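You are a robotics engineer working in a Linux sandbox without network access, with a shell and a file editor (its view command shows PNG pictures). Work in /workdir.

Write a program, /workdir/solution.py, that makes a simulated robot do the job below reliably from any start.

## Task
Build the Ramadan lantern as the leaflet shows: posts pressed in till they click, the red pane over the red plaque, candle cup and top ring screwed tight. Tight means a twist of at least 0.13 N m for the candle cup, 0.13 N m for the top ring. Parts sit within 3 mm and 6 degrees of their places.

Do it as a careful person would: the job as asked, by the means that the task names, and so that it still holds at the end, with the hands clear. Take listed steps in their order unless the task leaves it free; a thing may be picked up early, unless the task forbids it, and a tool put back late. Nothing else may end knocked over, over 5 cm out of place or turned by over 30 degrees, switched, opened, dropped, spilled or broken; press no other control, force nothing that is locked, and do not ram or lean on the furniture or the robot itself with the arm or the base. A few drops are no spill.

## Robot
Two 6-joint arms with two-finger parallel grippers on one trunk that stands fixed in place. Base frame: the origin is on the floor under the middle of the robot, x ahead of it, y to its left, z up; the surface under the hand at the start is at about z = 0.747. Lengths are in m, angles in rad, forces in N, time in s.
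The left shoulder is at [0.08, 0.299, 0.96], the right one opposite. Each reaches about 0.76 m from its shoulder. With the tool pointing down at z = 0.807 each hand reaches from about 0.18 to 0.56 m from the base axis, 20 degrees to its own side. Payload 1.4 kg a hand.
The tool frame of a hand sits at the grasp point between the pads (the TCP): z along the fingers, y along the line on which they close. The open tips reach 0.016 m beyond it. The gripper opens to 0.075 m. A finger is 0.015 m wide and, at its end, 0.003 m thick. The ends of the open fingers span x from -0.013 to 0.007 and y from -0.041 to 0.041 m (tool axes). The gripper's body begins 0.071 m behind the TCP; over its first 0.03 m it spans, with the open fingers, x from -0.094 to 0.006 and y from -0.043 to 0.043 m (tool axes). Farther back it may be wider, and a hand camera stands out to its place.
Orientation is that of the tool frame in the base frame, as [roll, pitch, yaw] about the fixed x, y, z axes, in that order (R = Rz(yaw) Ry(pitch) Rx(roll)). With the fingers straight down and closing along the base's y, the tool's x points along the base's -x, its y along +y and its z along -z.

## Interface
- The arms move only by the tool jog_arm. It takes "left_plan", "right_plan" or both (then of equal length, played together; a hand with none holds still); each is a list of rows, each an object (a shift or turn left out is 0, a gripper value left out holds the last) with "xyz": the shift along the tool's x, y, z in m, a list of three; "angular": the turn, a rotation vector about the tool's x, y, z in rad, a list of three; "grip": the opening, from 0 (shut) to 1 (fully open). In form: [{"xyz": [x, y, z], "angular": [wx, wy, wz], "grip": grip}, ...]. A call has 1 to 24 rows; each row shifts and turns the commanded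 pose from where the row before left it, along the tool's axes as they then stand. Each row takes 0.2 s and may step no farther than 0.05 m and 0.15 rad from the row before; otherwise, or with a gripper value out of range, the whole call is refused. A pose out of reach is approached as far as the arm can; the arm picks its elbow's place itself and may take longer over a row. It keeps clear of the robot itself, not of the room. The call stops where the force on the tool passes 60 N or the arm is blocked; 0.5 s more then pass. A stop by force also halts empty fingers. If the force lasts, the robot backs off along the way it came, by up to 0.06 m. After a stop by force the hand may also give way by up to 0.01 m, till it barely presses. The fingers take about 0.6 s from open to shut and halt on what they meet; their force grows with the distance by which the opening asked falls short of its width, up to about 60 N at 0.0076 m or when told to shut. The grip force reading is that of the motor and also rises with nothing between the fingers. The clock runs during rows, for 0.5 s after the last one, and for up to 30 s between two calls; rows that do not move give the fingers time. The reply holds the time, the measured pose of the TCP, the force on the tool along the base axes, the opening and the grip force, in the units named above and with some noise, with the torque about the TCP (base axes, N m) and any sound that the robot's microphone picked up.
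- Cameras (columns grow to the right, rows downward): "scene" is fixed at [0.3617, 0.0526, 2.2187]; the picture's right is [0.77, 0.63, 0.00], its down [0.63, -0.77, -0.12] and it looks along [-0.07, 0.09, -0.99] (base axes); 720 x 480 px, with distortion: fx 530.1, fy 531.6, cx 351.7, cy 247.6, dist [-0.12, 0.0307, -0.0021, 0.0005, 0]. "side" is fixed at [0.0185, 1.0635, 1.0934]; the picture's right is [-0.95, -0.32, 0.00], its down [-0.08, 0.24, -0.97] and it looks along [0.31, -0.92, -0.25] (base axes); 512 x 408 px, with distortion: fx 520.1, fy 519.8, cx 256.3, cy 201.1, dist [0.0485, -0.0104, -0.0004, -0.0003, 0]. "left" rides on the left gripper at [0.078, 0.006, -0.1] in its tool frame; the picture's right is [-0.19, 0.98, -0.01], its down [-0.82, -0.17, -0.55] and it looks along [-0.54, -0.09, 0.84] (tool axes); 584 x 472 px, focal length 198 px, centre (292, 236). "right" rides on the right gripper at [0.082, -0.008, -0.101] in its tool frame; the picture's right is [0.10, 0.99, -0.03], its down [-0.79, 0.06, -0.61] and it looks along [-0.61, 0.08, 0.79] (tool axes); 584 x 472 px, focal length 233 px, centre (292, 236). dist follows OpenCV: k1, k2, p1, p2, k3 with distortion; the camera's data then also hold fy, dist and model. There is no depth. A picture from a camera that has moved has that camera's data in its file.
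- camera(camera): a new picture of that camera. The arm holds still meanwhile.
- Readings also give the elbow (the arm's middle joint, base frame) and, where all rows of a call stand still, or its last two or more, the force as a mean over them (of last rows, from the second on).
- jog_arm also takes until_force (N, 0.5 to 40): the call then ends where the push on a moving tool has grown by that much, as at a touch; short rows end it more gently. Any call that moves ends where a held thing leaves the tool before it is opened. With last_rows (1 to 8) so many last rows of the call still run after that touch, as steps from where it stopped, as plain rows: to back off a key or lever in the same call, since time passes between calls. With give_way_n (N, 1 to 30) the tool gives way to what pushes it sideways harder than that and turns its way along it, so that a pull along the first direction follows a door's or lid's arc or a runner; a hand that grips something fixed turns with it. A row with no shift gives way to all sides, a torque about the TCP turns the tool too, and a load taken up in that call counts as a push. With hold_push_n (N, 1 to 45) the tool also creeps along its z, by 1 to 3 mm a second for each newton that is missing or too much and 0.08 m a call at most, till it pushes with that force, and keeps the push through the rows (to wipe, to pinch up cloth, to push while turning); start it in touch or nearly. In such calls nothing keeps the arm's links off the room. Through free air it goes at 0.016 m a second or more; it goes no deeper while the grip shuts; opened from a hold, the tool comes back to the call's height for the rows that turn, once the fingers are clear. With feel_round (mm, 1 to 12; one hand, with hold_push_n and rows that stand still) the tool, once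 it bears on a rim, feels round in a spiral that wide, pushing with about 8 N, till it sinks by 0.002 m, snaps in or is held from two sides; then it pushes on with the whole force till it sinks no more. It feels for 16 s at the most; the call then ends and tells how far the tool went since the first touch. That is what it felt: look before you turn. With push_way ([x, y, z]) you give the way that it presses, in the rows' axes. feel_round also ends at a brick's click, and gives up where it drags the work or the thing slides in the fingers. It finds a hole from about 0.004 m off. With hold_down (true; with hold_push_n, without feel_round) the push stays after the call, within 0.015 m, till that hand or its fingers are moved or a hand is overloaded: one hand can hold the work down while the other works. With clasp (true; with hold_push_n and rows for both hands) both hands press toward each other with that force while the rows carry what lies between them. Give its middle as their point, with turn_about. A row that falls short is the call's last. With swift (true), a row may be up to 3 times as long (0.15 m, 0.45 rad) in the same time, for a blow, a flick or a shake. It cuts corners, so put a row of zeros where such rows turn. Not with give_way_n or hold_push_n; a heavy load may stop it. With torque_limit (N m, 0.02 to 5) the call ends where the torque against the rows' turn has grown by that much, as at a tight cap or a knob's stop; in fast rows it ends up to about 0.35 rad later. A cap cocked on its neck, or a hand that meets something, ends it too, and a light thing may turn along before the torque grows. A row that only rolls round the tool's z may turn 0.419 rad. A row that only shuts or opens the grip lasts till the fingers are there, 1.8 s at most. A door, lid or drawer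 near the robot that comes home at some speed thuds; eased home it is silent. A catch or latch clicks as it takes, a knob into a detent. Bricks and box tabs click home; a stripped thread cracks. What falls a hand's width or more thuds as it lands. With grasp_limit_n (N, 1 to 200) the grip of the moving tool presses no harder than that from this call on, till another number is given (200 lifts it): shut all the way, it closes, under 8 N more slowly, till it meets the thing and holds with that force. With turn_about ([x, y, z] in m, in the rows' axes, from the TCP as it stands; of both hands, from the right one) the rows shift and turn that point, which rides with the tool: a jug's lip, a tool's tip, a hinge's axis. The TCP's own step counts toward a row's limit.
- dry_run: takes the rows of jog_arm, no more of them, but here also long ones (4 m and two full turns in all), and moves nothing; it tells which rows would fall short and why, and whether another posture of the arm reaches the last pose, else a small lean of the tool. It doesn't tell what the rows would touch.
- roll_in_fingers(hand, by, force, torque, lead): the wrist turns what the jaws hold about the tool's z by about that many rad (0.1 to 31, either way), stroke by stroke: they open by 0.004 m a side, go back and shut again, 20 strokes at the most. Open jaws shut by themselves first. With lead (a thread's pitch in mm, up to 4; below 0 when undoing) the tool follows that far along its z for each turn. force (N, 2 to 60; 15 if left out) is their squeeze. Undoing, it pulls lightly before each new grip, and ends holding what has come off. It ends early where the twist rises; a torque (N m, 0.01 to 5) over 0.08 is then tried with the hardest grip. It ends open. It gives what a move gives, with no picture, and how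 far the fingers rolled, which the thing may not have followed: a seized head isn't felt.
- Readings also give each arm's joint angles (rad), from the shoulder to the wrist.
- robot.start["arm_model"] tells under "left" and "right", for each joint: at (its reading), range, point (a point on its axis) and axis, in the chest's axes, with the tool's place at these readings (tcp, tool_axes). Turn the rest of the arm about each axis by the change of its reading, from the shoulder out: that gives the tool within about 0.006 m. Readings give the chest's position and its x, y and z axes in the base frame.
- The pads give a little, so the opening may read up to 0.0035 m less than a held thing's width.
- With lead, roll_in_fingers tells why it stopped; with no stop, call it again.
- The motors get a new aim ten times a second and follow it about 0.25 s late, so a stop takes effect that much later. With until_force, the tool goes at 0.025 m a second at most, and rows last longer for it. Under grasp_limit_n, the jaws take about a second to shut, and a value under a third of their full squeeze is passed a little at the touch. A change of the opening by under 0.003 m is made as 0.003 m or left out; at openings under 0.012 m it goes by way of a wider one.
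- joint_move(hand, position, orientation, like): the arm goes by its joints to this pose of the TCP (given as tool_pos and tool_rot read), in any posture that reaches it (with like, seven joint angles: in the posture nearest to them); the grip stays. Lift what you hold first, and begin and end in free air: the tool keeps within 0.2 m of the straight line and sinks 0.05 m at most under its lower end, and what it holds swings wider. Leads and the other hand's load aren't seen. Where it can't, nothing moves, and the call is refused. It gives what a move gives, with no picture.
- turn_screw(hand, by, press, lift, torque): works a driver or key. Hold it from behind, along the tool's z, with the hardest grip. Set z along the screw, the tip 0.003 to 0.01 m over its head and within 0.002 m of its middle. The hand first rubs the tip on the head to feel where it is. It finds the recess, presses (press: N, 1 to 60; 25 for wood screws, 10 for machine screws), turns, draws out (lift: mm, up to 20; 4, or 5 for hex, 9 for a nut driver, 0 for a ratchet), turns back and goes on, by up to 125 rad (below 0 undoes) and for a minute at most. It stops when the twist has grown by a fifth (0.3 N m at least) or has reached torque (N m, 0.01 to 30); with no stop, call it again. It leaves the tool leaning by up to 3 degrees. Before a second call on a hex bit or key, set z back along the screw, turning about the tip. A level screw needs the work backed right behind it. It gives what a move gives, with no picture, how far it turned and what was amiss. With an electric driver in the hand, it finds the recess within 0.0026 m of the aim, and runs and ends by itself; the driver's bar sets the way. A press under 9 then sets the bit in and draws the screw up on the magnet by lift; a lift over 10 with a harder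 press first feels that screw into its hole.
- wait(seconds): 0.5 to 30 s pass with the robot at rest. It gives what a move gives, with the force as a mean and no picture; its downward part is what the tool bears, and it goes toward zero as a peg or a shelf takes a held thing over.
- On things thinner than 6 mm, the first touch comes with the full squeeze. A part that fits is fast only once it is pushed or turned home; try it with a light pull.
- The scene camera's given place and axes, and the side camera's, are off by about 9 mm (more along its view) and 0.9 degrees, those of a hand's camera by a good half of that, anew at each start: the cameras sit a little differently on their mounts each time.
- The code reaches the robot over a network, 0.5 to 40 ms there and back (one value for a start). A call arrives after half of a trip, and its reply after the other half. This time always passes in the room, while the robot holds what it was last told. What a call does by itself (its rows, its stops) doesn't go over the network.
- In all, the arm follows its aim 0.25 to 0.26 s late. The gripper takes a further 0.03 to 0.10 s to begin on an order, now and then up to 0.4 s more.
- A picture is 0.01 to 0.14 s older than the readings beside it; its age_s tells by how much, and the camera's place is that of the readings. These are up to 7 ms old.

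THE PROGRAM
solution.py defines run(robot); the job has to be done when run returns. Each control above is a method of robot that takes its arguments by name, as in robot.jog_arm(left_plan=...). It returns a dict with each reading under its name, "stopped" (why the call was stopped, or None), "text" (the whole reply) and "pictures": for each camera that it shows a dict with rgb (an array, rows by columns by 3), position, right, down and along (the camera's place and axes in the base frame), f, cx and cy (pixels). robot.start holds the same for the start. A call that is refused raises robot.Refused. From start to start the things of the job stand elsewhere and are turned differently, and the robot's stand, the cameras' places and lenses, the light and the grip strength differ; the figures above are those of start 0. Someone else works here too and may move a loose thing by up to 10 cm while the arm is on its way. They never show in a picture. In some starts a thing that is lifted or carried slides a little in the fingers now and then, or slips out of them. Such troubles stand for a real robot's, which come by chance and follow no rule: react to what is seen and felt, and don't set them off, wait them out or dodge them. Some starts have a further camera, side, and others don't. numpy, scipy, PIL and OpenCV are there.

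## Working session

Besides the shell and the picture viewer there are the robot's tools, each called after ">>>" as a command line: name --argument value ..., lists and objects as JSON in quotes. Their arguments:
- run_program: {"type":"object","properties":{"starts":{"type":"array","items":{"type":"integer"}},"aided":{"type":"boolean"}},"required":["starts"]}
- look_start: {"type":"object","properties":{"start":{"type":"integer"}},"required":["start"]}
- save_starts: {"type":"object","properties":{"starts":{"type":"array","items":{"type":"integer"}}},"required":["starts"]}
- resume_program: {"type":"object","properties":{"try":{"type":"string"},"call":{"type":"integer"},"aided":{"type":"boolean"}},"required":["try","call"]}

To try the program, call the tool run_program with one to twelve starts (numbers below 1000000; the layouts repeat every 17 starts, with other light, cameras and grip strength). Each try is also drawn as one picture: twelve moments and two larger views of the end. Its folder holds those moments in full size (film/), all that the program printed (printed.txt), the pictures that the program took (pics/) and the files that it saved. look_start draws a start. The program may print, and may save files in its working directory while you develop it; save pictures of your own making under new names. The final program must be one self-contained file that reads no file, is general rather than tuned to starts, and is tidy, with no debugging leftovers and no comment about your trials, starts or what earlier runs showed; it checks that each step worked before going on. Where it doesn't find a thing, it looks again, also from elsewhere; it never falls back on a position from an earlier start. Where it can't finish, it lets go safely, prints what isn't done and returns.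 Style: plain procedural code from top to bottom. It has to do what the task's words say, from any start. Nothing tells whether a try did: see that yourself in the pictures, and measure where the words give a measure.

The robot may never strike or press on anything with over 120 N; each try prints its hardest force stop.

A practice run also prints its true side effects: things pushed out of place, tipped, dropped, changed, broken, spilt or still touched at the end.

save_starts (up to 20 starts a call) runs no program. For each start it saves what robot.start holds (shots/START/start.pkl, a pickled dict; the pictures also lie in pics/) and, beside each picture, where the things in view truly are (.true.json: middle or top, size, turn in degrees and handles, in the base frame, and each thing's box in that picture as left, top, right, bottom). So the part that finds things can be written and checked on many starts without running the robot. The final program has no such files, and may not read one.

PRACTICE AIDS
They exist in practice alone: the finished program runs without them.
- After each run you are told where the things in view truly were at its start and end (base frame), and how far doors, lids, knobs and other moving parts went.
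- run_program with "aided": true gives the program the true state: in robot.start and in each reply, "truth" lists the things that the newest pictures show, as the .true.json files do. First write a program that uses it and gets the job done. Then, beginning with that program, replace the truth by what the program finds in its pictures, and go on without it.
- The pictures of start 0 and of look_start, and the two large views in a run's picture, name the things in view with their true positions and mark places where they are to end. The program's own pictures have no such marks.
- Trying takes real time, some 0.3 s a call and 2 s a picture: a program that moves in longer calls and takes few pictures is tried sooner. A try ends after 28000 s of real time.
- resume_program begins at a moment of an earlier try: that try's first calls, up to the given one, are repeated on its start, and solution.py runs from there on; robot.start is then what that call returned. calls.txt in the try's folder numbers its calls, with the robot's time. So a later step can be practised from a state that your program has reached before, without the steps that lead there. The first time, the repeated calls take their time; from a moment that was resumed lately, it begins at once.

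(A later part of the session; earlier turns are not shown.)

```bash
cd /workdir && cat src/f_planning.py
```

```text
# ---------------------------------------------------------------- keeping clear

TRUNK = np.array([faces_of(block(-0.3, 0.16, -0.44, 0.44, 0.6, 0.86)), faces_of(block(-0.1, 0, -0.04, 0.04, 0.8, 1.6))]
                 + [faces_of(np.vstack([circle(0.055, -0.1), circle(0.055, 0.09)]) + FOOT[hand]) for hand in HANDS])
BALL = unit(np.vstack([np.eye(3), -np.eye(3), block(-1, 1, -1, 1, -1, 1)]))
LINK_RADIUS = 0.042
ARM_MARGIN = np.repeat([0.008, 0.025], [9, 11])[:, None, None] * [0, 0, 0, 1]
OPEN = 0.075
TUCKED = [np.array([0, -0.1, 1.45, 1.3, 0, 0]), np.array([0, -0.6, 1.7, 1.2, 0, 0]), np.array([0, 0.1, 1.0, 1.1, 0, 0])]
PARKED = {'left': TUCKED[0] + [0.9, 0, 0, 0, 0, 0], 'right': TUCKED[0] - [0.7, 0, 0, 0, 0, 0]}


def links(hand, q):
    """Points along an arm: the upper arm, the cranked forearm, the wrist and the motor that stands out from it."""
    (_, shoulder, elbow, knuckle, wrist, _), axes, _ = skeleton(q + ARM[hand]['offset'])
    crank = elbow + 0.06 * unit(np.cross(knuckle - elbow, axes[2]))
    points = [np.linspace(shoulder, elbow, 5), np.linspace(crank, knuckle, 5)[1:], wrist, wrist + 0.062 * axes[4]]
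    return apply(ARM[hand]['base'], FOOT[hand] + np.vstack(points))


def arm_solids(hand, q, width):
    balls = [np.c_[BALL, -BALL @ centre - LINK_RADIUS] for centre in links(hand, q)]
    return np.vstack([placed(gripper(hand, width)['faces'], true_pose(hand, q, ARM[hand])), balls])


def obstacles(things, arms=()):
    """What to keep clear of: the furniture, some things and, with room to spare, some arms' solids."""
    return {'faces': np.vstack([WORLD['furniture'], solids_of(things)] + [faces - ARM_MARGIN for faces in arms]),
            'skin': np.vstack([np.zeros((0, 3))] + [skin(thing) for thing in things])}


def gap_to(room, points, faces):
    """The gap between a body, given by its skin and its solids, and the obstacles or the table."""
    centre = points.mean(0)
    reach = norm(points - centre).max() + 0.04
    near_faces = room['faces'][(room['faces'] @ np.r_[centre, 1]).max(1) < reach]
    near_skin = room['skin'][norm(room['skin'] - centre) < reach]
    return min(distance(points, near_faces).min(), distance(near_skin, faces).min(initial=0.04),
               points[:, 2].min() - WORLD['table'])


def clearance(hand, q, width, room, load=None, slack=(0.0, 0.0)):
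    """The smallest gap round an arm and its load. By the slack, the fingertips count as farther off and as higher."""
    T, shape = true_pose(hand, q, ARM[hand]), gripper(hand, width)
    faces = placed(shape['faces'], T)
    gaps = [gap_to(room, apply(T, shape['fingers']) + slack[1] * UP, faces[[0, 2]]) + slack[0],
            gap_to(room, apply(T, shape['body']), np.delete(faces, [0, 2], 0)),
            distance(links(hand, q)[4:], room['faces']).min() - LINK_RADIUS,
            distance(apply(forward(hand, q), np.vstack(shape['solids'])), TRUNK).min()]
    if load:
        carried = {'kind': load['kind'], 'T': T @ load['hold']}
        gaps.append(gap_to(room, skin(carried), solids_of([carried])))
    return min(gaps)


def effort(a, b):
    """About how far a hand travels between two postures, its turn counted in."""
    return norm((b - a) * [0.45, 0.45, 0.4, 0.3, 0.25, 0.15])


def escapes(hand, q):
    """A posture itself, and those with the tool drawn up from it, or back."""
    T, found = true_pose(hand, q, ARM[hand]), [q]
    for way in (UP, -T[:3, 2]):
        reached = (joints_for(hand, shift(*far * way) @ T) for far in (0.12, 0.08, 0.04))
        found += [escape for escape in reached if escape is not None][:1]
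    return found


def route(hand, start, goal, width, room, load, detours):
    """Postures that lead from one to another with nothing in the way, or None. The gap round the arm has to widen
    with the distance from the ends, quickly if it can. The wrist also keeps off the arm's upright axis."""
    gap = cache(lambda *q: min(clearance(hand, np.array(q), width, room, load),
                               skeleton(q)[0][5] @ rz(q[0])[:, 0] - 0.03))

    def clear(a, b, widening):
        for q in np.linspace(a, b, int(effort(a, b) / 0.02) + 2):
            if gap(*q) < min(0.028, *(gap(*end) - 0.002 + widening(effort(q, end)) for end in (start, goal))):
                return False
        return b[2] > FOREARM_BEND + 0.2

    def lifted(q, tucked, share):
        return q + share * (tucked - q) * [0, 1, 1, 1, 1, 0]

    rng, shares = np.random.default_rng(WORLD['troubles']), (0, 0.25, 0.55, 1)
    ways = [[start, first, lifted(first, tucked, a), lifted(last, tucked, b), last, goal]
            for first, last, tucked, a, b in product(escapes(hand, start), escapes(hand, goal), TUCKED, shares, shares)]
    ways.sort(key=lambda way: effort(np.array(way[:-1]), way[1:]).sum())
    for _ in range(detours):
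        tucked = TUCKED[rng.integers(len(TUCKED))]
        asides = [lifted(q, tucked, rng.uniform(0, 0.6)) + rng.normal(0, 0.2, 6) for q in (start, goal)]
        first, last = np.clip(asides, Q_LOW + 0.1, Q_HIGH - 0.1)
        ways.append([start, first, lifted(first, tucked, 1), lifted(last, tucked, 1), last, goal])
    for widening, way in product([lambda far: 0.1 * far, lambda far: 0.1 * far ** 2 - 0.002], ways):
        if all(clear(a, b, widening) for a, b in zip(way, way[1:])):
            return way[1:]
    return None


# ---------------------------------------------------------------- choosing grasps and viewpoints

# Per kind, in mm: the heights at which the pads may take it, the handiest first, each with its width there.
GRIPS = {'cup': [(23, 32), (6, 18)],
         'candle': [(35, 22), (49, 22), (25, 22), (12, 22)],
         'post': [(90, 16), (106, 16), (65, 16), (42, 16), (20, 16)],
         'pane': [(87, 3), (100, 3), (60, 3), (30, 3), (7, 3)],
         'roof': [(61, 42)],
         'ring': [(6, 22), (LOOP_MIDDLE, 2 * WIRE)]}
DEPTH = {'cup': STUD, 'candle': CUP_TOP - CUP_FLOOR, 'post': PEG, 'pane': PANE_TOP + 1, 'roof': SKIRT, 'ring': STUD}
SCREWED, LONG = ('cup', 'ring'), ('candle', 'post', 'pane')
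PAD, APPROACH, STROKE_OPENING, FIRST_TURN = 0.009, 0.035, 0.052, 0.4
HAND_OVER = 3.0   # what it costs to pass a part to the other hand
TILTS = np.radians([15, 0, 25, 35, -15, -30, 45, 52, 60, 67, 75, -45, -60, -70, -80, 82, 90, -90, 104])


def grasp(point, heading, tilt):
    """The tool's pose with the middle of its pads at a point."""
    return pose(pointing(heading, tilt), point) @ shift(0, 0, -PAD)


def grasps(thing, batch):
    """Options for taking a thing. After the first batch the jaws may lie off a flat thing's middle, stand askew
    to it, open less or lie lower."""
    kind, mm = thing['kind'], WORLD['mm']
    if batch:
        ways = np.random.default_rng(batch).uniform([0, -1.5, -10, -1.2, 0.008, -len(GRIPS[kind])],
                                                    [2 * np.pi, 2.4, 30, 1.2, 0.015, len(GRIPS[kind])], (4000, 6))
        ways[:, 3] -= np.clip(ways[:, 3], -0.4, 0.4)
        ways = np.maximum(ways, [0, -9, 0, -9, 0, 0])
    else:
        count = SYMMETRY[kind] if kind in ('post', 'pane') else 24
        ways = product(bearing(thing['T'][2]) + np.arange(count) * 2 * np.pi / count, TILTS, [0], [0],
                       [0.012 if kind == 'pane' else 0.016], range(1 + (kind in LONG)))
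    for heading, tilt, back, skew, spare, site in ways:
        height, width = GRIPS[kind][int(site)]
        shallow = (back / 6 * (width > 10) + 2 * (thing['T'][2, 2] < 0.7)) * MM
        flat = width < 10 or kind == 'post'
        back = 0 if width > 10 else back if kind == 'pane' else LOOP - 3
        skew *= flat * (1 if kind == 'ring' else 0.6)
        heading -= wrap(heading, 2 * np.pi / SYMMETRY[kind]) if flat else 0
        point = rz(heading) @ [-back * np.sign(tilt), 0, height + min(0.15 * back, 2)] * mm
        G = grasp(point, heading, tilt) @ shift(0, 0, -min(shallow, 0.005))
        oddness = 3 * abs(skew) + 0.01 * back + 60 * (0.016 - spare + shallow) + 0.7 * int(site)
        yield {'cost': 0.5 * (tilt - 0.25) ** 2 + oddness, 'at': about(point, rz(skew)) @ G, 'hold': inv(G),
               'width': width * mm, 'opening': width * mm + spare + (0.011 if kind == 'post' else 0.025) * abs(skew)}


def end_grasps(ring):
    """Options for taking the lying ring by its two ends, also askew, to get it out of a narrow place."""
    length = (LOOP_MIDDLE + LOOP + WIRE + 1) * WORLD['mm']
    ways = np.random.default_rng(0).uniform(-1, 1, (1500, 5)) * [0.65, 0.6, 0.25, 0.003, 1]
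    for skew, tilt, lean, aside, side in ways if ring['T'][2, 2] < 0.5 else ():
        R = pointing(bearing(ring['T'][:, 2]) + np.sign(side) * QUARTER + skew, tilt) @ rx(lean)
        at = inv(ring['T']) @ pose(R, middle(ring)) @ shift(aside, 0, -PAD)
        yield {'cost': 1.2 + skew ** 2 + 200 * abs(aside), 'at': at, 'hold': inv(at), 'width': length,
               'opening': length + 0.014}


def fits(kind, hand, option):
    """Whether the hand touches a part with its pads alone."""
    shape, held = gripper(hand, option['width'] + 0.004), {'kind': kind, 'T': option['hold']}
    return (distance(shape['skin'], solids_of([held])).min() > 0 and distance(skin(held), shape['faces']).min() > 0
            and distance(skin(held), shape['faces'][4:]).min() > 0.005)


def strain(q):
    """How near a posture is to the joints' limits and to a straight elbow."""
    return np.square(np.maximum(1 - np.r_[q - Q_LOW, Q_HIGH - q, (q[2] - FOREARM_BEND - 0.2) / 2] / 0.25, 0)).sum()


def cost_of(hand, T, heights, width=None, room=None, slack=(0.004, 0.0), least=0.006):
    """What it costs to hold the tool at some heights over a pose: endless where it can't, more where it is tight."""
    postures = []
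    for height in heights:
        postures.append(joints_for(hand, raised(T, height)))
        if postures[-1] is None:
            return np.inf
    gap = min(clearance(hand, q, width, room, slack=slack) for q in postures) if room else 1
    tightness = np.interp(gap / MM, [-6, 6, 9, 12, 18], [22, 2, 1.1, 0.5, 0])
    return np.inf if gap < least else max(map(strain, postures)) + tightness


def pick_options(thing, batches=8):
    """The grasps that can be reached from above with about level jaws, cheapest first. Those like one that has
    missed cost more. Batch after batch is tried, with less and less room asked for, till a cheap one is found."""
    room, slack, options = obstacles(all_but(thing)), (0.004, 0.006 * (thing['T'][2, 2] < 0.7)), []
    for batch in range(batches):
        if any(option['cost'] < batch for option in options):
            break
        for option in [*grasps(thing, batch), *(end_grasps(thing) if thing['kind'] == 'ring' and batch == 1 else ())]:
            T = thing['T'] @ option['at']
            for hand in HANDS if abs(T[2, 1]) < 0.2 + 0.05 * batch and T[2, 2] < -0.1 else ():
                cost = cost_of(hand, T, (0, APPROACH), option['opening'], room, slack, 0.002 * min(1, 5 - batch))
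                cost += option['cost'] + 8 * T[2, 1] ** 2
                cost += sum(2 * np.exp(-np.square((T - missed) * [2, 2, 2, 120]).sum()) for missed in WORLD['missed'])
                coming = {'hold': inv(raised(T, 0.015)) @ thing['T'], 'width': option['opening'] - 0.006}
                if cost < np.inf and fits(thing['kind'], hand, option) and fits(thing['kind'], hand, coming):
                    options.append({**option, 'cost': cost, 'hand': hand})
    return sorted(options, key=lambda option: option['cost'])


def like_turns(kind):
    """In how many ways, turned about its axis, a part is tried in its seat."""
    return SYMMETRY[kind] if kind in ('post', 'pane', 'roof') else 24


def place_option(kind, hand, hold, seats, room=None):
    """The cheapest of a held part's like poses in some seats: cost and pose. The far seats come first, and poses
    in which the hand doesn't hide the part from the other arm."""
    count, best = like_turns(kind), (np.inf, None)
    heights, width = (0.003 * (kind in SCREWED), DEPTH[kind] * WORLD['mm'] + 0.02), GRIPS[kind][0][1] * WORLD['mm']
    stages, slack = ((0, width), (-FIRST_TURN * (kind in SCREWED), width + 0.01)), 0.004 if kind == 'pane' else 0.008
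    for T in [seat @ pose(rz(2 * np.pi * k / count)) for seat in seats for k in range(count) if abs(hold[1, 2]) < 0.7]:
        q, place = joints_for(hand, T @ inv(hold)), T[:3, 3]
        hiding = unit(apply(T @ inv(hold), WRIST) - place) @ unit(foot(OTHER[hand]) - place)
        cost = np.inf if q is None else 0.1 * q[5] ** 2 + 0.06 / norm(place - foot(hand)) + 0.4 * max(hiding - 0.5, 0)
        if cost < np.inf and cost + strain(q) < best[0]:
            cost += max(cost_of(hand, T @ pose(rz(turn)) @ inv(hold), heights, opening, room, (slack, 0))
                        for turn, opening in stages)
            best = min(best, (cost, T), key=lambda pair: pair[0])
    return best


def transfer(kind, options, seats, room=None):
    """The cheapest of some grasps for taking a part and putting it into a seat: cost and grasp."""
    best = (np.inf, None)
    for option in options:
        if option['cost'] + 0.1 < best[0]:
            cost = option['cost'] + min(HAND_OVER, place_option(kind, option['hand'], option['hold'], seats, room)[0])
            best = min(best, (cost, option), key=lambda pair: pair[0])
    return best


def foot(hand):
    return apply(ARM[hand]['base'], FOOT[hand])


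def showing_poses(hand, room):
    """Free poses of a tool over the bench that the other hand can get at too, the easiest first."""
    found, rng = [], np.random.default_rng(WORLD['troubles'])
    ways = rng.uniform([0.3, 0.06, 0.1, -1.3, -0.3, -2], [1.1, 0.3, 0.3, 1.3, 2, 2], (5000, 6))
    for *spot, heading, tilt, roll in ways:
        point = apply(bench()[0], spot)
        far = max(norm(point - foot(side)) for side in HANDS)
        if far < 0.62 and len(found) < 300 and distance([point], room['faces'])[0] > 0.08:
            T = pose(pointing(bearing(point - foot(hand)) + heading, tilt, roll), point)
            cost = max(cost_of(hand, T @ shift(0, 0, -back), (0,), OPEN, room) for back in (0, APPROACH))
            found += [(cost + 2 * far + spot[2], T)] if cost < 0.7 else []
    return [T for _, T in sorted(found, key=lambda pair: pair[0])]


def meetings(kind, giver, held, wanted, poses, room):
    """Those of some grasps with which the other hand can take a held part over, each with a pose for the giver."""
    taker, own = OTHER[giver], placed(gripper(giver, held['width'] + 0.012)['faces'], inv(held['hold']))
    for option in wanted:
        apart = distance(apply(option['at'], gripper(taker, option['opening'])['skin']), own).min() > 0.006
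        coming = [held['hold'] @ option['at'] @ shift(0, 0, -back) for back in (0, APPROACH)]
        for T in poses[giver] if apart else ():
            postures = [joints_for(taker, T @ at, 0.12) for at in coming]
            if all(q is not None for q in postures):
                giving = joints_for(giver, T)
                faces = np.vstack([room['faces'], arm_solids(giver, giving, held['width']) - ARM_MARGIN])
                if (min(clearance(taker, q, option['opening'], {**room, 'faces': faces}) for q in postures) > 0
                        and clearance(giver, giving, held['width'], room, {**held, 'kind': kind}) > 0.02):
                    yield {**option, 'hand': taker}, T
                    break


def hand_over_option(thing, giver, seats, forced):
    """How the other hand may take a load over: to put it in itself, or else to give it back in one of several better
    grasps, or else, if forced, in any way."""
    kind, taker, room, upright = thing['kind'], OTHER[giver], obstacles(all_but(thing)), {**thing, 'T': np.eye(4)}
    ways = [{**way, 'at': inv(way['hold']), 'opening': way['width'] + 0.02}
            for way in [*grasps(upright, 0), *islice(grasps(upright, 1), 400)]]
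    ways = sorted((way for way in ways if fits(kind, taker, way)), key=lambda way: way['cost'])
    poses = {hand: showing_poses(hand, room) for hand in HANDS}
    good = {hand: [way for way in ways[:200] if place_option(kind, hand, way['hold'], seats, room)[0] < 2]
            for hand in HANDS}
    for found in meetings(kind, giver, thing, good[taker], poses, room):
        return found
    best = (-1 if forced else 0, None)
    for found in meetings(kind, giver, thing, ways, poses, room):
        returns = len(list(islice(meetings(kind, taker, found[0], good[giver], poses, room), 5)))
        best = max(best, (returns, found), key=lambda pair: pair[0])
        if returns == min(5, len(good[giver])):
            break
    note('   returns', best[0])  # DEV
    return best[1]


def resting_option(thing, hand, seats=()):
    """The best way to set a load down on free table, to be taken anew for some seats: cost and tool pose."""
    kind, held, room, found = thing['kind'], thing['T'], obstacles(all_but(thing)), [(np.inf, None)]
    rng = np.random.default_rng(WORLD['troubles'])
    ways = rng.uniform([0.35, 0.08, 0, 0, 0], [0.85, 0.38, 2 * np.pi, 2 * np.pi, len(RESTS[kind])], (9000, 5))
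    for x, y, heading, spin, rest in ways:
        R = rz(heading) @ RESTS[kind][int(rest)] @ rz(spin - wrap(spin, 2 * np.pi / like_turns(kind)))
        thing['T'] = bench()[0] @ shift(x, y, 0) @ resting(kind, R)
        T = raised(thing['T'] @ inv(thing['hold']), 0.003 * (R[2, 2] < 0.7))
        if abs(T[2, 1]) < 0.2 and distance(skin(thing), room['faces']).min() > 0.015:
            cost = cost_of(hand, T, (0, APPROACH), thing['width'] + 0.012, room, (0.004, 0.006))
            cost += 2 * abs(R[2, 0]) * (kind == 'ring')
            if cost < np.inf:
                found.append((cost / 4 + (transfer(kind, pick_options(thing, 1), seats, room)[0] if seats else 0), T))
                if min(cost for cost, _ in found) < 1.5 + len(found) / 30:
                    break
    thing['T'] = held
    return min(found, key=lambda pair: pair[0])


def stroke_option(hand, point, room=None):
    """The best clockwise stroke about the upright through a point: worth, tilt, first and last heading."""
    best = (0, 0, 0, 0)
    for tilt in (0.25, 0.45, 0, 0.65, 0.85, -0.25):
        first, headings = None, bearing(point - foot(hand)) + np.linspace(1.8, -1.8, 19)
        for heading in headings if best[0] < 3.4 - abs(tilt - 0.25) else ():
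            if cost_of(hand, grasp(point, heading, tilt), (0.006,), STROKE_OPENING, room) < 2:
                first = heading if first is None else first
                best = max(best, (first - heading - abs(tilt - 0.25), tilt, first, heading))
            else:
                first = None
    return best


def seat_of(name, number=0):
    """Where a part belongs, in the plinth's frame; a post in the socket with the given number."""
    mm, kind = WORLD['mm'], kind_of(name)
    if kind == 'post':
        return pose(p=square(SOCKET, PLINTH_TOP - PEG)[number] * mm)
    if kind == 'pane':
        return pose(rz((2, 3, 1, 0)[WORLD['panes'].index(name)] * QUARTER)) @ shift(0, -SOCKET * mm, PLINTH_TOP * mm)
    roof = POST_TOP - PEG - SKIRT
    return shift(0, 0, (PLINTH_TOP + {'cup': 0, 'candle': CUP_FLOOR, 'roof': roof, 'ring': roof + DOME_TOP}[kind]) * mm)


def seats_for(name):
    """The seats that are still free for a part."""
    seats = [seat_of(name, number) for number in range(4 if name in POSTS else 1)]
    taken = [inv(THINGS['plinth']['T']) @ thing['T'] for thing in WORLD['built'] if thing['kind'] == 'post']
    return [seat for seat in seats if all(norm((seat - T)[:3, 3]) > 0.02 for T in taken)]


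def building_spot():
    """A free pose for the plinth, turned clockwise from where it is, at which the hands can do all the rest."""
    plinth, spots, best = THINGS['plinth'], [], (np.inf, None)
    room = obstacles(all_but(plinth, THINGS['cup']))
    names = [name for name in (*PANE_COLOURS, 'post 1', 'roof', 'candle') if name in THINGS]
    options = {name: pick_options(THINGS[name]) for name in names}
    options = {name: found[:8] + found[8::len(found) // 8 + 1] for name, found in options.items() if found}
    for x, y in product(np.arange(-0.3, 0.31, 0.02), np.arange(-0.285, -0.08, 0.02)):
        spot = np.r_[apply(THINGS['leaflet']['T'], [x, y, 0])[:2], plinth['T'][2, 3]]
        way = np.linspace(plinth['T'][:3, 3], spot, 4)[1:, None] + circle(0.094, 0.008, 24) * WORLD['mm'] / MM
        tight = max(0, 0.012 - distance(way.reshape(-1, 3), room['faces']).min())
        crowded = max(0, 0.16 - distance([spot + 0.08 * UP], room['faces'])[0])
        far = {hand: norm((spot - foot(hand))[:2]) for hand in HANDS}
        stretch = sum(max(0, far[found[0]['hand']] - 0.42) ** 2 for found in options.values())
        cost = 200 * tight + 15 * crowded + 300 * (min(far.values()) - 0.35) ** 2 + 30 * stretch
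        spots.append((cost + 3 * norm(spot - plinth['T'][:3, 3]), *spot))
    for cost, *spot in sorted(spots)[:8]:
        loop = spot + seat_of('ring')[:3, 3] + LOOP_MIDDLE * WORLD['mm'] * UP
        cost += (3.6 - max(stroke_option(hand, loop)[0] for hand in HANDS)) ** 2 / 2
        for turn in np.arange(8) * np.pi / 12 if cost < best[0] else ():
            T = pose(rz(-turn) @ plinth['T'][:3, :3], spot)
            costs = [transfer(kind_of(name), found, [T @ seat_of(name)])[0] - found[0]['cost']
                     for name, found in options.items()]
            best = min(best, (cost + 0.1 * turn + sum(costs), T, costs), key=lambda pair: pair[0])
    note('spot', best[0], np.array(best[2]))  # DEV
    return best[1]


def viewpoints(hand, points, others, other_arm, floor):
    """Postures from which a hand's camera sees some points: worth, posture and the direction of its view."""
    arm, target, room, found = ARM[hand], points.mean(0), obstacles(THINGS.values(), [other_arm]), []
    rng, corners = np.random.default_rng(WORLD['troubles']), np.vstack(gripper(hand, OPEN)['solids'])
    ways = rng.uniform([-1.4, -0.2, -2.2, -0.6, -0.6], [1.4, 1.4, 2.2, 0.6, 0.1], (1200, 5))
    for n, (heading, tilt, roll, *aside) in enumerate(ways):
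        R, sight, away = pointing(bearing(target - foot(hand)) + heading, tilt, roll), unit(np.r_[aside, 1]), 0.15
        while away < 0.45 and (n < 240 or sum(worth for worth, *_ in found) < 60):
            T = pose(R, target) @ shift(*-apply(arm['mount'], sight * away))
            q = joints_for(hand, T, 0.1)
            gap = 0 if q is None else min(clearance(hand, q, OPEN, room), apply(T, corners)[:, 2].min() - floor + 0.015)
            if gap > 0.03:
                view = {'hand': hand, 'T': T @ arm['mount'], 'f': arm['f'], 'width': OPEN, 'hands': other_arm}
                found.append((share_seen(view, points, others) ** 2 / away, q, view['T'][:3, :3] @ sight))
                break
            away += 0.06 - 1.5 * gap
    return found
```

```bash
cd /workdir && cat src/h_steps.py
```

```text
# ---------------------------------------------------------------- looking closer

# How a part or the lantern may have been shifted and turned on the table, and a load in the jaws.
PART_ASIDE = [(0, 0, 0), *circle(0.005, 0, 6), *circle(0.01, 0, 12), *circle(0.016, 0, 16)]
LANTERN_ASIDE = [(aside, 0) for aside in [*circle(0.006, 0, 5), 0.004 * UP, -0.004 * UP]]
LANTERN_ASIDE += [((0, 0, 0), -0.13 * k) for k in range(-1, 6)]
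LANTERN_ASIDE += product(circle(0.013, 0, 8), (0, 0.15, -0.15, -0.3))
LANTERN_ASIDE += [*product([(0, 0, 0)], (0.26, 0.39, 0.52)), *product(circle(0.024, 0, 14), [0])]
LOAD_ASIDE = ([pose(ry(0.045 * k)) for k in range(-9, 10)], [shift(0, 0, 0.003 * k) for k in range(-8, 6)],
              [shift(0.003 * k, 0, 0) for k in range(-4, 5)],
              [shift(0.0025 * k, 0, 0) @ pose(ry(0.04 * k)) for k in range(-4, 5)])
SEEN = 0.45   # the share of a thing's edges that has to be met


def look_around(hand, points, others, count, known=(), steep=0, floor=0.0):
    """Views of some points from sides as unlike each other, and some known ones, as the hand can find over a floor."""
    options, views, known = viewpoints(hand, points, others, solids_now(OTHER[hand]), floor), [], list(known)
    if reading(hand, 'width') < 0.07:
        set_jaws(hand, OPEN)
    while options and len(views) < count:
        options.sort(key=lambda option: option[0] * abs(option[2][2]) ** steep
                     * min([1.5] + [norm(np.cross(option[2], way) * [1, 1, 3]) for way in known]))
        _, q, way = options.pop()
        if way_to(hand, q, 0 if views else 20):
            travel(hand, q, 2)
            views.append({**look(hand), 'slack': 1.0})
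            known.append(way)
    require(views, f'the {hand} hand finds no place to look from')
    return views


def look_at(points, others, count, floor=0.0, steep=0):
    """Views of some points from the nearer of the empty hands."""
    _, hand = min((norm(points.mean(0) - foot(hand)), hand) for hand in HANDS if not ARM[hand]['load'])
    park(OTHER[hand])
    return look_around(hand, points, others, count, steep=steep, floor=floor)


def loose_parts():
    held = [arm['load'] for arm in ARM.values()]
    return [thing for thing in all_but(*WORLD['built'], *held) if thing['name'] in PARTS]


def fit_nearby(thing, views, asides, turn):
    """Fits a part that may have been shifted a little; returns how well its edges and its colour bear it out."""
    before = thing['T']
    return fit_from([shift(*aside) @ before for aside in asides], [thing], views, (3, 3, 1, 0.3, 0.3, turn), (4, 3, 2),
                    bonus=lambda: contrast(thing, views) - 6 * norm((thing['T'] - before)[:3, 3]))


def look_closer(thing):
    """Fits a part to close views; tells whether it is about where it was thought to be. Notes which of its
    neighbours have gone."""
    views = look_at(skin(thing)[::3], all_but(thing), 3, skin(thing)[:, 2].max())
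    before = thing['T']  # DEV
    fit_nearby(thing, views, PART_ASIDE, 6)
    for _ in range(2):
        score = settle(thing, views, hops=20)
    note('closer', thing['name'], score, (thing['T'] - before)[:3, 3] * 1000, np.degrees(rotvec((thing['T'] @ inv(before))[:3, :3])))  # DEV
    keep('closer' + thing['name'], views)  # DEV
    for other in loose_parts():
        plain = [view for view in views if share_seen(view, skin(other)[::3], all_but(other)) > 0.8]
        if other is not thing and plain and norm(middle(other) - middle(thing)) < 0.2:
            other['gone'] = fit([other], plain, (2, 2, 1, 0.3, 0.3, 2), (4, 3, 2))[0] < 0.3
            note('   gone', other['name'], level=1 if other['gone'] else 9)  # DEV
    if thing['T'][2, 2] < 0.7:
        refit_blocks(middle(thing), views)
    thing['gone'] = doubtful(thing['name'], score)
    return not thing['gone']


def locate(name):
    """Looks for a part where it was last seen, round that place, then all over the bench."""
    spots, views = list(apply(bench()[0], [(x, 0.25, 0) for x in (0.7, 0.45, 0.95, 0.2)])), []
    if name in THINGS:
        last = np.r_[middle(THINGS[name])[:2], WORLD['table']]
        spots = sorted([last, *spots], key=lambda spot: norm(spot - last))
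        if look_closer(THINGS[name]):
            return THINGS[name]
    for spot in spots:
        views += look_at(spot + circle(0.14, 0.02), [], 6, WORLD['table'] + 0.135, steep=2)
        keep('search' + name, views)  # DEV
        if not find_parts([name], views, patch_around(spot, 0.21), fallen=True) and look_closer(THINGS[name]):
            return THINGS[name]
    require(False, f'the {name} is not to be seen')


def on_table(T):
    return pose(rz(bearing(T[:, 0])), [*T[:2, 3], WORLD['table']])


def find_lantern():
    """Finds the lantern anew, from over it, when it has been moved."""
    built, before = WORLD['built'], THINGS['plinth']['T']
    top = max(skin(thing)[:, 2].max() for thing in built)
    views = look_at(before[:3, 3] + circle(0.14, 0.02), [], 6, top, steep=1)
    keep('lantern', views)  # DEV
    move_to(built, raised(before, -1))
    patch = patch_around(before[:3, 3], 0.21)
    places = places_by_body('plinth', [np.eye(3)], patch, colour_volume(views, 'brass', patch, LAYERS) ** 3)
    starts = [on_table(T) @ pose(rz(k * QUARTER)) for T in [before, *places] for k in range(4)]
    score = fit_from(starts, built, views[:3], (6, 6, 2, 0.3, 0.3, 15), (8, 6, 4, 3, 2),
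                     bonus=lambda: 0.04 * (built[0]['T'][:3, 0] @ before[:3, 0] - 1))
    note('found lantern', score, (built[0]['T'] - before)[:3, 3] * 1000)  # DEV
    built[0]['gone'] = score < SEEN or not (turn_to_plaque(views) or built[0]['T'][:3, 0] @ before[:3, 0] > 0.9)
    if built[0]['gone']:
        move_to(built, before)
    require(not built[0]['gone'], 'the lantern or its plaque is not to be seen')


def register(views):
    """Fits the lantern to each view in turn, and moves the earlier views along with it. Returns those that fit."""
    plinth, built, first, scores = THINGS['plinth'], WORLD['built'], THINGS['plinth']['T'], []
    for n, view in enumerate(views):
        before, top = plinth['T'], middle(built[-1])
        starts = [before] + [on_table(before) @ pose(rz(turn), aside) for aside, turn in LANTERN_ASIDE]
        scores.append(fit_from(starts, built, [view], (4, 4, 2, 0.4, 0.4, 3), enough=0.74,
                               bonus=lambda: np.interp(norm(middle(built[-1]) - top), [0.003, 0.013], [0, -0.15])))
        note('   lantern', view['hand'], WORLD['fits'], scores[n], (plinth['T'] - before)[:3, 3] * 1000, np.degrees(rotvec((plinth['T'] @ inv(before))[:3, :3])), level=2)  # DEV
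        if scores[n] < SEEN:
            move_to(built, before)
            keep('nolantern', views)  # DEV
        for earlier in views[:n]:
            earlier['T'] = plinth['T'] @ inv(before) @ earlier['T']
        for hand in {earlier['hand'] for earlier in views[:n]} - {view['hand']}:
            ARM[hand]['amend'] = plinth['T'] @ inv(before) @ ARM[hand]['amend']
    plinth['gone'] = np.mean(scores) < SEEN + 0.04
    if plinth['gone']:
        move_to(built, first)
    require(not plinth['gone'], 'the lantern is not where it was')
    return [view for view, score in zip(views, scores) if score >= SEEN]


def pads_on(thing, T):
    """The frame between the pads of a tool, with its z along what they hold."""
    across = unit(np.cross(T[:3, 1], thing['T'][:3, 2]))
    return pose(np.column_stack([across, T[:3, 1], np.cross(across, T[:3, 1])]), apply(T, PAD * UP))


def squared_up(thing, pads):
    """A long part's pose in the pads' frame, set flat and midway between them."""
    T = inv(pads) @ thing['T']
    turn = bearing(T[:, 0])
    return pose(rz(turn - wrap(turn, QUARTER)), T[:3, 3] * [1, 0, 1]) if thing['kind'] in LONG else T


def measure_load(hand, views, anew):
    """Measures how the load lies in the hand. Tries it nearer to the hand's camera and farther off, and, when
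    measuring anew, each way in which it can move between the pads."""
    thing, T = ARM[hand]['load'], tool(hand)
    kind, outside = thing['kind'], skin(thing)
    before = thing['T']  # DEV
    spread = (2, 0.2, 2, 0.2, 3, 0.3) if kind in LONG else (2, 1.5, 2, 1.2, 3, 10)

    def moved():
        return norm(skin(thing) - outside).mean()

    def bonus():
        loose = distance([pads[:3, 3]], solids_of([thing]))[0] > 0.006
        return contrast(thing, views) / 2 * (kind != 'candle') - np.interp(moved(), [0.002, 0.006], [0, 0.04]) - loose

    pads = pads_on(thing, T)
    sight = unit(apply(inv(pads), thing['T'][:3, 3]) - apply(inv(pads) @ T, ARM[hand]['mount'][:3, 3]))
    for n, moves in enumerate([[shift(*0.003 * k * sight) for k in range(-2, 3)], *LOAD_ASIDE * 3 * anew]):
        pads = pads_on(thing, T)
        if n <= len(LOAD_ASIDE) or moved() > 0.003:
            starts = [pads @ move @ squared_up(thing, pads) for move in moves]
            score = fit_from(starts, [thing], views, spread, (3.5, 2, 1.5), pads, bonus=bonus)
    slid = inv(before) @ thing['T']  # DEV
    note('   held', int(anew), score, slid[:3, 3] * 1000, np.degrees(rotvec(slid[:3, :3])), level=2)  # DEV
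    keep('measure', views)  # DEV
    require(score > 0.35, f"the {thing['name']} can't be made out in the hand")
    thing['hold'] = inv(T) @ thing['T']
    require(moved() < 0.012, f"the {thing['name']} has slid in the jaws")


def measure(hand, anew=False):
    """Measures with both cameras where the lantern stands and how the load lies in the hand."""
    views = register([look(OTHER[hand]), look(hand)])
    require(len(views) == 2, "one camera can't make out the lantern")
    measure_load(hand, views, anew)


def on_plinth(seats):
    return [THINGS['plinth']['T'] @ seat for seat in seats]


def misfit(thing, seat):
    """Where a part's foot is, seen from its seat."""
    return (inv(THINGS['plinth']['T'] @ seat) @ thing['T'])[:3, 3]


# ---------------------------------------------------------------- taking and passing

def rise(hand, height, way=UP):
    """Draws the tool away in a straight line, as far as the arm allows."""
    T = ARM[hand]['goal']
    while height > 0 and joints_for(hand, shift(*0.005 * way) @ T, 0.01) is not None:
        T, height = shift(*0.005 * way) @ T, height - 0.005
    if T is not ARM[hand]['goal']:
        glide(hand, T)


def way_out(hand, T, thing, way):
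    """How far the open jaws have to go from a pose to be clear of a part."""
    jaws, own, back = apply(T, gripper(hand, 0)['skin']), solids_of([thing]), APPROACH
    while (distance(jaws + back * way, own).min() < 0.017
           and joints_for(hand, shift(*(back + 0.005) * way) @ T) is not None):
        back += 0.005
    return back


def close_on(thing, option, way):
    """Comes to a part against a way, looks at it once more unless the other hand holds it, and grips it."""
    hand, T = option['hand'], thing['T'] @ option['at']
    set_jaws(hand, option['opening'])
    back = way_out(hand, T, thing, way)
    WORLD['missed'].append(T)
    travel(hand, joints_for(hand, shift(*back * way) @ T, 0.01), 2)
    if not holder():
        views = [look(hand)]
        before = thing['T']  # DEV
        score = fit_nearby(thing, views, PART_ASIDE[:7], 1)
        note('pregrasp', score, contrast(thing, views), (thing['T'] - before)[:3, 3] * 1000)  # DEV
        keep('pregrasp', views)  # DEV
        require(score > 0.66 - 0.1 * len(WORLD['missed']), f"the {thing['name']} is no longer there")
        T = thing['T'] @ option['at']
    home_in(hand, shift(*(back - 0.007) * way) @ T, 1.5 * MM)
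    home_in(hand, shift(*0.005 * way) @ T, 0.8 * MM)
    glide(hand, T, 0.003)
    set_jaws(hand, 0, 30 if thing['kind'] == 'candle' else 200)
    brief(hand, 'gripped', option['width'])  # DEV
    width, aside = reading(hand, 'width'), (inv(tool(hand)) @ T)[:3, 3] * [1, 0, 1]
    require(width > 0.001 and abs(width + 0.0008 - option['width']) < 0.004, f"the {thing['name']} isn't in the jaws")
    WORLD['missed'].clear()
    thing.update(hold=shift(*aside) @ option['hold'], width=width, fast=False, taken=WORLD['troubles'])
    ARM[OTHER[hand]]['load'], ARM[hand]['load'] = None, thing


def let_go(hand, thing, way=UP):
    """Opens the jaws, wide where they have to pass the ring's loop, and draws them off a part."""
    ARM[hand]['load'] = None
    wide = thing['kind'] == 'ring' and thing['T'][2, 2] > 0.7
    set_jaws(hand, STROKE_OPENING if wide else reading(hand, 'width') + 0.012)
    rise(hand, way_out(hand, tool(hand), thing, way), way)


def hand_over(giver, option, T):
    """Holds the load out at a pose, where the other hand looks at it and takes it."""
    thing, taker = ARM[giver]['load'], option['hand']
    note('handover', giver, apply(option['at'], PAD * UP) * 1000, option['at'][:3, 2])  # DEV
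    park(taker)
    travel(giver, joints_for(giver, T), 2)
    measure_load(giver, look_around(taker, skin(thing)[::3], all_but(thing), 3), anew=True)
    close_on(thing, option, -(thing['T'] @ option['at'])[:3, 2])
    let_go(giver, thing, -tool(giver)[:3, 2])
    park(giver)


def put_down(hand, T):
    """Lets go of the load with the tool at a pose."""
    note('putdown', T[:3, 3], T[:3, 2])  # DEV
    park(OTHER[hand])
    travel(hand, joints_for(hand, raised(T, APPROACH)))
    home_in(hand, raised(T, 0.006), MM)
    glide(hand, T, 0.002, still=1)
    let_go(hand, ARM[hand]['load'])


def holder():
    """The hand that holds a part, or None."""
    return next((hand for hand in HANDS if ARM[hand]['load']), None)


def regrip(seats):
    """Passes the load to the other hand, or sets it down another way round, if it can't be put in as it is held.
    Tells whether it did."""
    hand = holder()
    thing = ARM[hand]['load']
    cost = place_option(thing['kind'], hand, thing['hold'], seats, obstacles(all_but(thing)))[0]
    if cost < HAND_OVER:
        return False
    meeting = hand_over_option(thing, hand, seats, cost == np.inf) if thing['kind'] in LONG else None
    if meeting:
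        hand_over(hand, *meeting)
        return True
    better, T = (np.inf, None) if thing['kind'] == 'pane' else resting_option(thing, hand, seats)
    if better < cost:
        put_down(hand, T)
    return better < cost


# ---------------------------------------------------------------- placing

def bring(hand, seats):
    """Carries the load over the handiest of some seats, turned as suits the hand, and sets the other camera on it."""
    thing = ARM[hand]['load']
    park(OTHER[hand])
    cost, T = place_option(thing['kind'], hand, thing['hold'], seats, room_for(hand))
    require(cost < np.inf, f"the {thing['name']} can't be put in with this grip")
    travel(hand, joints_for(hand, raised(T @ inv(thing['hold']), DEPTH[thing['kind']] * WORLD['mm'] + 0.02)))
    points = apply(thing['T'], np.vstack([square(0.01, 0.01), square(0.01, -0.015), square(0.03, -0.01)]))
    own = unit(points.mean(0) - (tool(hand) @ ARM[hand]['mount'])[:3, 3])
    look_around(OTHER[hand], points, all_but(thing), 1, [own])
    return inv(THINGS['plinth']['T']) @ T


def over(hand, seat, height):
    """The tool's pose that holds the load at a height over its seat."""
    return THINGS['plinth']['T'] @ raised(seat, height) @ inv(ARM[hand]['load']['hold'])


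def start_in(hand, seat):
    """Sets the load into the mouth of its seat."""
    thing = ARM[hand]['load']
    mouth = DEPTH[thing['kind']] * WORLD['mm']
    measure(hand, anew=True)
    home_in(hand, over(hand, seat, mouth + 0.005), MM)
    for tries in range(6):
        measure(hand, anew=tries == 2)
        note('   at', misfit(thing, seat) * 1000 - [0, 0, mouth * 1000])  # DEV
        aside = shift(*rz(2.4 * tries)[:, 0] * 0.5 * MM * np.sqrt(tries)) @ seat
        home_in(hand, over(hand, aside, mouth + 0.002))
        glide(hand, over(hand, aside, mouth - 0.0055), MM, still=1)
        brief(hand, '   tap', misfit(thing, seat) * 1000 - [0, 0, mouth * 1000])  # DEV
        measure(hand)
        note('   seen', misfit(thing, seat) * 1000 - [0, 0, mouth * 1000])  # DEV
        if norm(misfit(thing, seat)[:2]) < min(0.003, mouth - 0.002 - misfit(thing, seat)[2]):
            return
        glide(hand, over(hand, seat, mouth + 0.004))
    require(False, f"the {thing['name']} doesn't go in")


def push_home(hand, seat):
    """Lowers the load to the bottom of its seat; a post is pressed till it clicks."""
    thing = ARM[hand]['load']
    for height in misfit(thing, seat)[2] * np.array([0.92, 0.8, 0.55, 0.25, 0] if thing['kind'] == 'pane' else [0]):
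        glide(hand, over(hand, seat, height), 0.003)
        brief(hand, '   down', misfit(thing, seat) * 1000)  # DEV
        require(misfit(thing, seat)[2] < height + 0.005, f"the {thing['name']} sticks")
    if thing['kind'] == 'post':
        for force in (6, 11, 17, 24, 32, 40, 48):
            if not thing['fast']:
                glide(hand, over(hand, seat, 0), force=force, still=1)
                brief(hand, '   press', force)  # DEV
        glide(hand, over(hand, seat, 0))
        require(thing['fast'], f"the {thing['name']} doesn't click")


def seen_in_seat(thing, seat, views):
    """Whether some views show a part in its seat. If so, and if it has clicked where it should, it counts as
    part of the lantern from now on."""
    before, nut, views = thing['T'], thing['kind'] in SCREWED, register(views)
    starts = on_plinth([seat @ pose(rz(k * np.pi / 6), 0.004 * UP) for k in range(6)] if nut else [seat])
    if thing['kind'] == 'pane':
        score = fit_from(starts, [thing], views, (0.1, 0.4, 3, 0.1, 0.1, 0.3), (4, 3, 2, 1.5))
    else:
        score = fit_from([before, *starts], [thing], views, (2, 2, 4, 1.5, 1.5, 6))
    score += max(contrast(thing, views), 0)
    off = inv(*on_plinth([seat])) @ thing['T']
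    note('seated', thing['name'], score, off[:3, 3] * 1000, np.degrees(rotvec(off[:3, :3])))  # DEV
    keep('seated' + thing['name'], views)  # DEV
    sits = norm(off[:2, 3]) < 0.004 and off[2, 3] < (0.0075 if nut else 0.003) and off[2, 2] > np.cos(0.1)
    if score < 0.56 or not sits or thing['kind'] == 'post' and not thing['fast']:
        thing['T'] = before if score < 0.56 else thing['T']
        return False
    thing['T'] = THINGS['plinth']['T'] @ seat @ (pose(rz(bearing(off[:, 0])), off[2, 3] * UP) if nut else pose())
    WORLD['built'].append(thing)
    return True


def left_in_seat(thing, seats):
    """Looks from all sides whether a part that left the hand near one of some seats sits in it."""
    for seat, T in zip(seats, on_plinth(seats)):
        if 'hold' in thing and norm((T - thing['T'])[:2, 3]) < 0.025:
            return seen_in_seat(thing, seat, look_at(skin({**thing, 'T': T})[::3], all_but(thing), 3))
    return False


def pick_up(name, seats):
    """Finds a part and takes it in the grasp that suits some seats best."""
    thing = locate(name)
    for other in loose_parts():
        if other.get('gone'):
            locate(other['name'])
    cost, option = transfer(thing['kind'], pick_options(thing), seats, obstacles(all_but(thing)))
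    require(cost < np.inf, f'no hand can take the {name}')
    note('option', cost, option['hand'], np.degrees(np.arccos(-option['at'][2, 2])), apply(option['at'], PAD * UP) / WORLD['mm'])  # DEV
    hand = option['hand']
    park(OTHER[hand])
    close_on(thing, option, UP)
    glide(hand, raised(ARM[hand]['goal'], 0.025), 0.004)
    rise(hand, 0.1)


def put_on(name):
    """Takes a part and puts it into its seat. After three troubles with one grip it is taken anew."""
    seats = seats_for(name)
    if holder() and name not in PANE_COLOURS and (WORLD['troubles'] - THINGS[name]['taken']) % 4 == 3:
        leave(on_plinth(seats))
    if not holder() and name in THINGS and left_in_seat(THINGS[name], seats):
        return
    for _ in range(4):
        if not holder():
            pick_up(name, on_plinth(seats))
        if not regrip(on_plinth(seats)):
            break
    hand, thing = holder(), THINGS[name]
    require(hand, f'no good grip on the {name} is found')
    seat = bring(hand, on_plinth(seats))
    checkpoint('over' + name, (hand, seat))  # DEV
    start_in(hand, seat)
    if name in SCREWED:
        thing['fast'] = True
        twist(hand, middle(thing), FIRST_TURN, 3)
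        glide(hand, ARM[hand]['goal'])
    else:
        push_home(hand, seat)
    let_go(hand, thing)
    require(seen_in_seat(thing, seat, [look(OTHER[hand]), look(hand)]), f"the {name} doesn't seem to sit right")
    tell(thing['kind'], name, 'plinth')  # DEV


# ---------------------------------------------------------------- screwing

def is_tight(twists):
    """Whether the last steps' twists, beyond what it takes to run a nut down, are well over the 0.13 N m asked."""
    return sum(twists[-2:]) / 2 > 0.25 or sum(twists[-20:]) / 20 > 0.18


def grip_point(thing):
    return apply(thing['T'], (GRIPS['cup'][0][0] if thing['kind'] == 'cup' else LOOP_MIDDLE + 2) * WORLD['mm'] * UP)


def reach_for(hand, thing, heading, tilt):
    """Brings the open jaws round the cup or the ring on the lantern."""
    park(OTHER[hand])
    set_jaws(hand, STROKE_OPENING)
    travel(hand, joints_for(hand, raised(grasp(grip_point(thing), heading, tilt), APPROACH), 0.01))
    register([look(hand)])
    glide(hand, raised(grasp(grip_point(thing), heading, tilt), APPROACH - 0.005))
    glide(hand, grasp(grip_point(thing), heading, tilt), 0.008)


def get_hold(hand, thing, heading, tilt):
    """Grips the cup or the ring on its stud. The jaws turn the ring's loop flat or crosswise to them."""
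    views = register([look(hand)])
    before = thing['T']  # DEV
    score = fit([thing], views, (0.01, 0.01, 1, 0.01, 0.01, 5), frame=thing['T'])[0]
    note('   on stud', score, misfit(thing, seat_of(thing['name'])) * 1000, np.degrees(rotvec((thing['T'] @ inv(before))[:3, :3])))  # DEV
    keep('stud', views)  # DEV
    tell(thing['name'], 'plinth')  # DEV
    home_in(hand, grasp(grip_point(thing), heading, tilt), 0.8 * MM)
    set_jaws(hand, 0)
    require(score > 0.2 and reading(hand, 'width') > 0.002, f"the {thing['name']} isn't in the jaws")
    thing['T'] = thing['T'] @ pose(rz(heading + QUARTER * (reading(hand, 'width') > 0.02) - bearing(thing['T'][:, 0])))


def stroke(hand, thing, angle, torques, snug=False):
    """Turns a nut by up to an angle, in short steps once it is snug. A push keeps the plinth from turning along.
    Returns how far it was turned and whether it is tight."""
    turned, excess, push = 0, [0], 22
    while turned < angle - 0.01 and not is_tight(excess):
        free = excess[-1] < 0.08 and not snug
        step, push = min(0.37 if free else 0.05, angle - turned), min(push + 2 * (not free), 38)
        twist(hand, grip_point(thing), step, 10 if free else push)
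        thing['T'], turned = thing['T'] @ pose(rz(-step)), turned + step
        torques.append(reading(hand, 'wrist_torque')[2])
        excess.append(torques[-1] - min(np.median(torques + [0.05] * 20), 0.1))
    note('stroke', hand, angle, torques[1 - len(excess):], reading(hand, 'width'), reading(hand, 'force'))  # DEV
    twist(hand, grip_point(thing), -0.1 * excess[-1])
    return turned - 0.1 * excess[-1], is_tight(excess)


def screw_tight(name):
    """Turns the cup or the ring, stroke by stroke, till it is tight, and checks that it has come down. The ring goes
    by half turns where the arm allows, since the pads hold it best flat on its loop."""
    thing, torques = THINGS[name], []
    room = obstacles(all_but(thing))
    (worth, tilt, first, last), hand = max((stroke_option(hand, grip_point(thing), room), hand) for hand in HANDS)
    note('strokes', hand, worth, tilt)  # DEV
    require(worth > 0, f'no hand can turn the {name}')
    heading, period = (first + last) / 2, np.pi if first - last > np.pi else QUARTER
    reach_for(hand, thing, heading, tilt)
    for _ in range(30):
        start = first - (first - bearing(thing['T'][:, 0])) % period * (name == 'ring')
        twist(hand, grip_point(thing), heading - start)
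        get_hold(hand, thing, start, tilt)
        turned, tight = stroke(hand, thing, start - last, torques)
        heading = start - turned
        set_jaws(hand, STROKE_OPENING)
        if tight:
            twist(hand, grip_point(thing), heading - (first + last) / 2)
            rise(hand, 0.04)
            fit([thing], register([look(hand)]), (0.01, 0.01, 1, 0.01, 0.01, 5), frame=thing['T'])
            tell(name, 'plinth', 'roof')  # DEV
            note('down by', misfit(thing, seat_of(name)) * 1000)  # DEV
            require(misfit(thing, seat_of(name))[2] < 0.0035, f'the {name} jams before it is down')
            return
    require(False, f"the {name} doesn't get tight")


def move_plinth():
    """Carries the plinth by its cup, just over the table, to where the hands reach it well. Turns it clockwise
    only, and feels whether the cup is still tight."""
    plinth, cup, spot = THINGS['plinth'], THINGS['cup'], building_spot()
    room, ways = obstacles(all_but(plinth, cup)), []
    for hand, tilt, turn in product(HANDS, (0.25, 0, 0.5, 0.75), np.linspace(-1.8, 1.8, 13)):
        heading = bearing(middle(cup) - foot(hand)) + turn
        at = inv(plinth['T']) @ grasp(grip_point(cup), heading, tilt)
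        cost = sum(cost_of(hand, T @ at, (0, APPROACH), STROKE_OPENING, room)
                   for T in (plinth['T'], spot, spot @ pose(rz(-FIRST_TURN))))
        ways.append((cost + (tilt - 0.25) ** 2 + 0.02 * turn ** 2, hand, heading, tilt))
    cost, hand, heading, tilt = min(ways)
    note('slide', cost, hand, (spot - plinth['T'])[:3, 3] * 1000, rotvec((spot @ inv(plinth['T']))[:3, :3]))  # DEV
    if cost < np.inf:
        reach_for(hand, cup, heading, tilt)
        get_hold(hand, cup, heading, tilt)
        at = inv(plinth['T']) @ ARM[hand]['goal']
        for T in (raised(plinth['T'], 0.008), raised(spot, 0.008), spot):
            glide(hand, T @ at, 0.006)
            move_to(WORLD['built'], on_table(tool(hand) @ inv(at)))
            brief(hand, 'carried', off_goal(hand) * 1000)  # DEV
        _, tight = stroke(hand, cup, FIRST_TURN, [], snug=True)
        let_go(hand, cup)
        register([look(hand)])
        tell('cup', 'plinth')  # DEV
        require(tight, 'the cup has come loose')


# ---------------------------------------------------------------- the job

def back_off():
    """Lifts the hands clear; they let go of all but a loose load."""
    for hand in sorted(HANDS, key=lambda hand: bool(ARM[hand]['load'])):
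        load, fingers = ARM[hand]['load'], apply(tool(hand), [PAD * UP])
        nearest = min(THINGS.values(), key=lambda thing: distance(fingers, solids_of([thing]))[0], default=None)
        if load and not load['fast']:
            rise(hand, max(skin(thing)[:, 2].max() for thing in WORLD['built']) + 0.03 - skin(load)[:, 2].min())
        elif nearest and distance(fingers, solids_of([nearest]))[0] < 0.025:
            let_go(hand, nearest, -tool(hand)[:3, 2] if nearest is ARM[OTHER[hand]]['load'] else UP)


def persist(step, *arguments, tries=14):
    """Does a step, and begins it anew if something goes wrong; tells whether it got done."""
    for _ in range(tries):
        try:
            back_off()
            if WORLD['built'] and THINGS['plinth'].get('gone'):
                find_lantern()
            step(*arguments)
            return True
        except (RuntimeError, ValueError, WORLD['robot'].Refused) as trouble:
            print(f'Trouble: {trouble}.')
            WORLD['troubles'] += 1
            checkpoint(f"trouble{DEV['calls']}")  # DEV
    return False


def leave(seats=()):
    """Sets down what a hand still holds, and takes the hands away."""
    if holder():
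        cost, T = resting_option(ARM[holder()]['load'], holder(), seats)
        require(cost < np.inf, 'there is no place to set the load down')
        put_down(holder(), T)
    for hand in HANDS:
        park(hand)


def mount(name):
    """Puts a part on, unless it is seen to sit already, and screws it tight if it is a nut."""
    WORLD['built'] = [thing for thing in WORLD['built'] if thing['name'] != name]
    put_on(name)
    if name in SCREWED:
        screw_tight(name)


def remoteness(name):
    return min(norm(middle(THINGS[name]) - foot(hand)) for hand in HANDS) if name in THINGS else np.inf


def build():
    """Puts the parts on in the leaflet's order; returns those that it couldn't."""
    for name in PARTS:
        if WORLD.get('done'): break  # DEV
        if name not in THINGS or THINGS[name]['gone']:
            persist(locate, name, tries=1)
    names = ['cup', 'candle', *sorted(POSTS, key=remoteness), *WORLD['panes'], 'roof', 'ring']
    for n, name in enumerate(names):
        if name in WORLD.setdefault('done', []): continue  # DEV
        done = persist(mount, name)
        if done and name == 'cup':
            done = persist(move_plinth, tries=2) or persist(mount, name)
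        if not done:
            return names[n:]
        WORLD['done'].append(name)  # DEV
        checkpoint(name)  # DEV
    return []


def run(robot):
    wake(robot)
    undone = build() if persist(survey, []) else ['whole lantern']
    persist(leave)
    print('Not done: the ' + ', '.join(undone) + '.' if undone else 'The lantern is built.')
```

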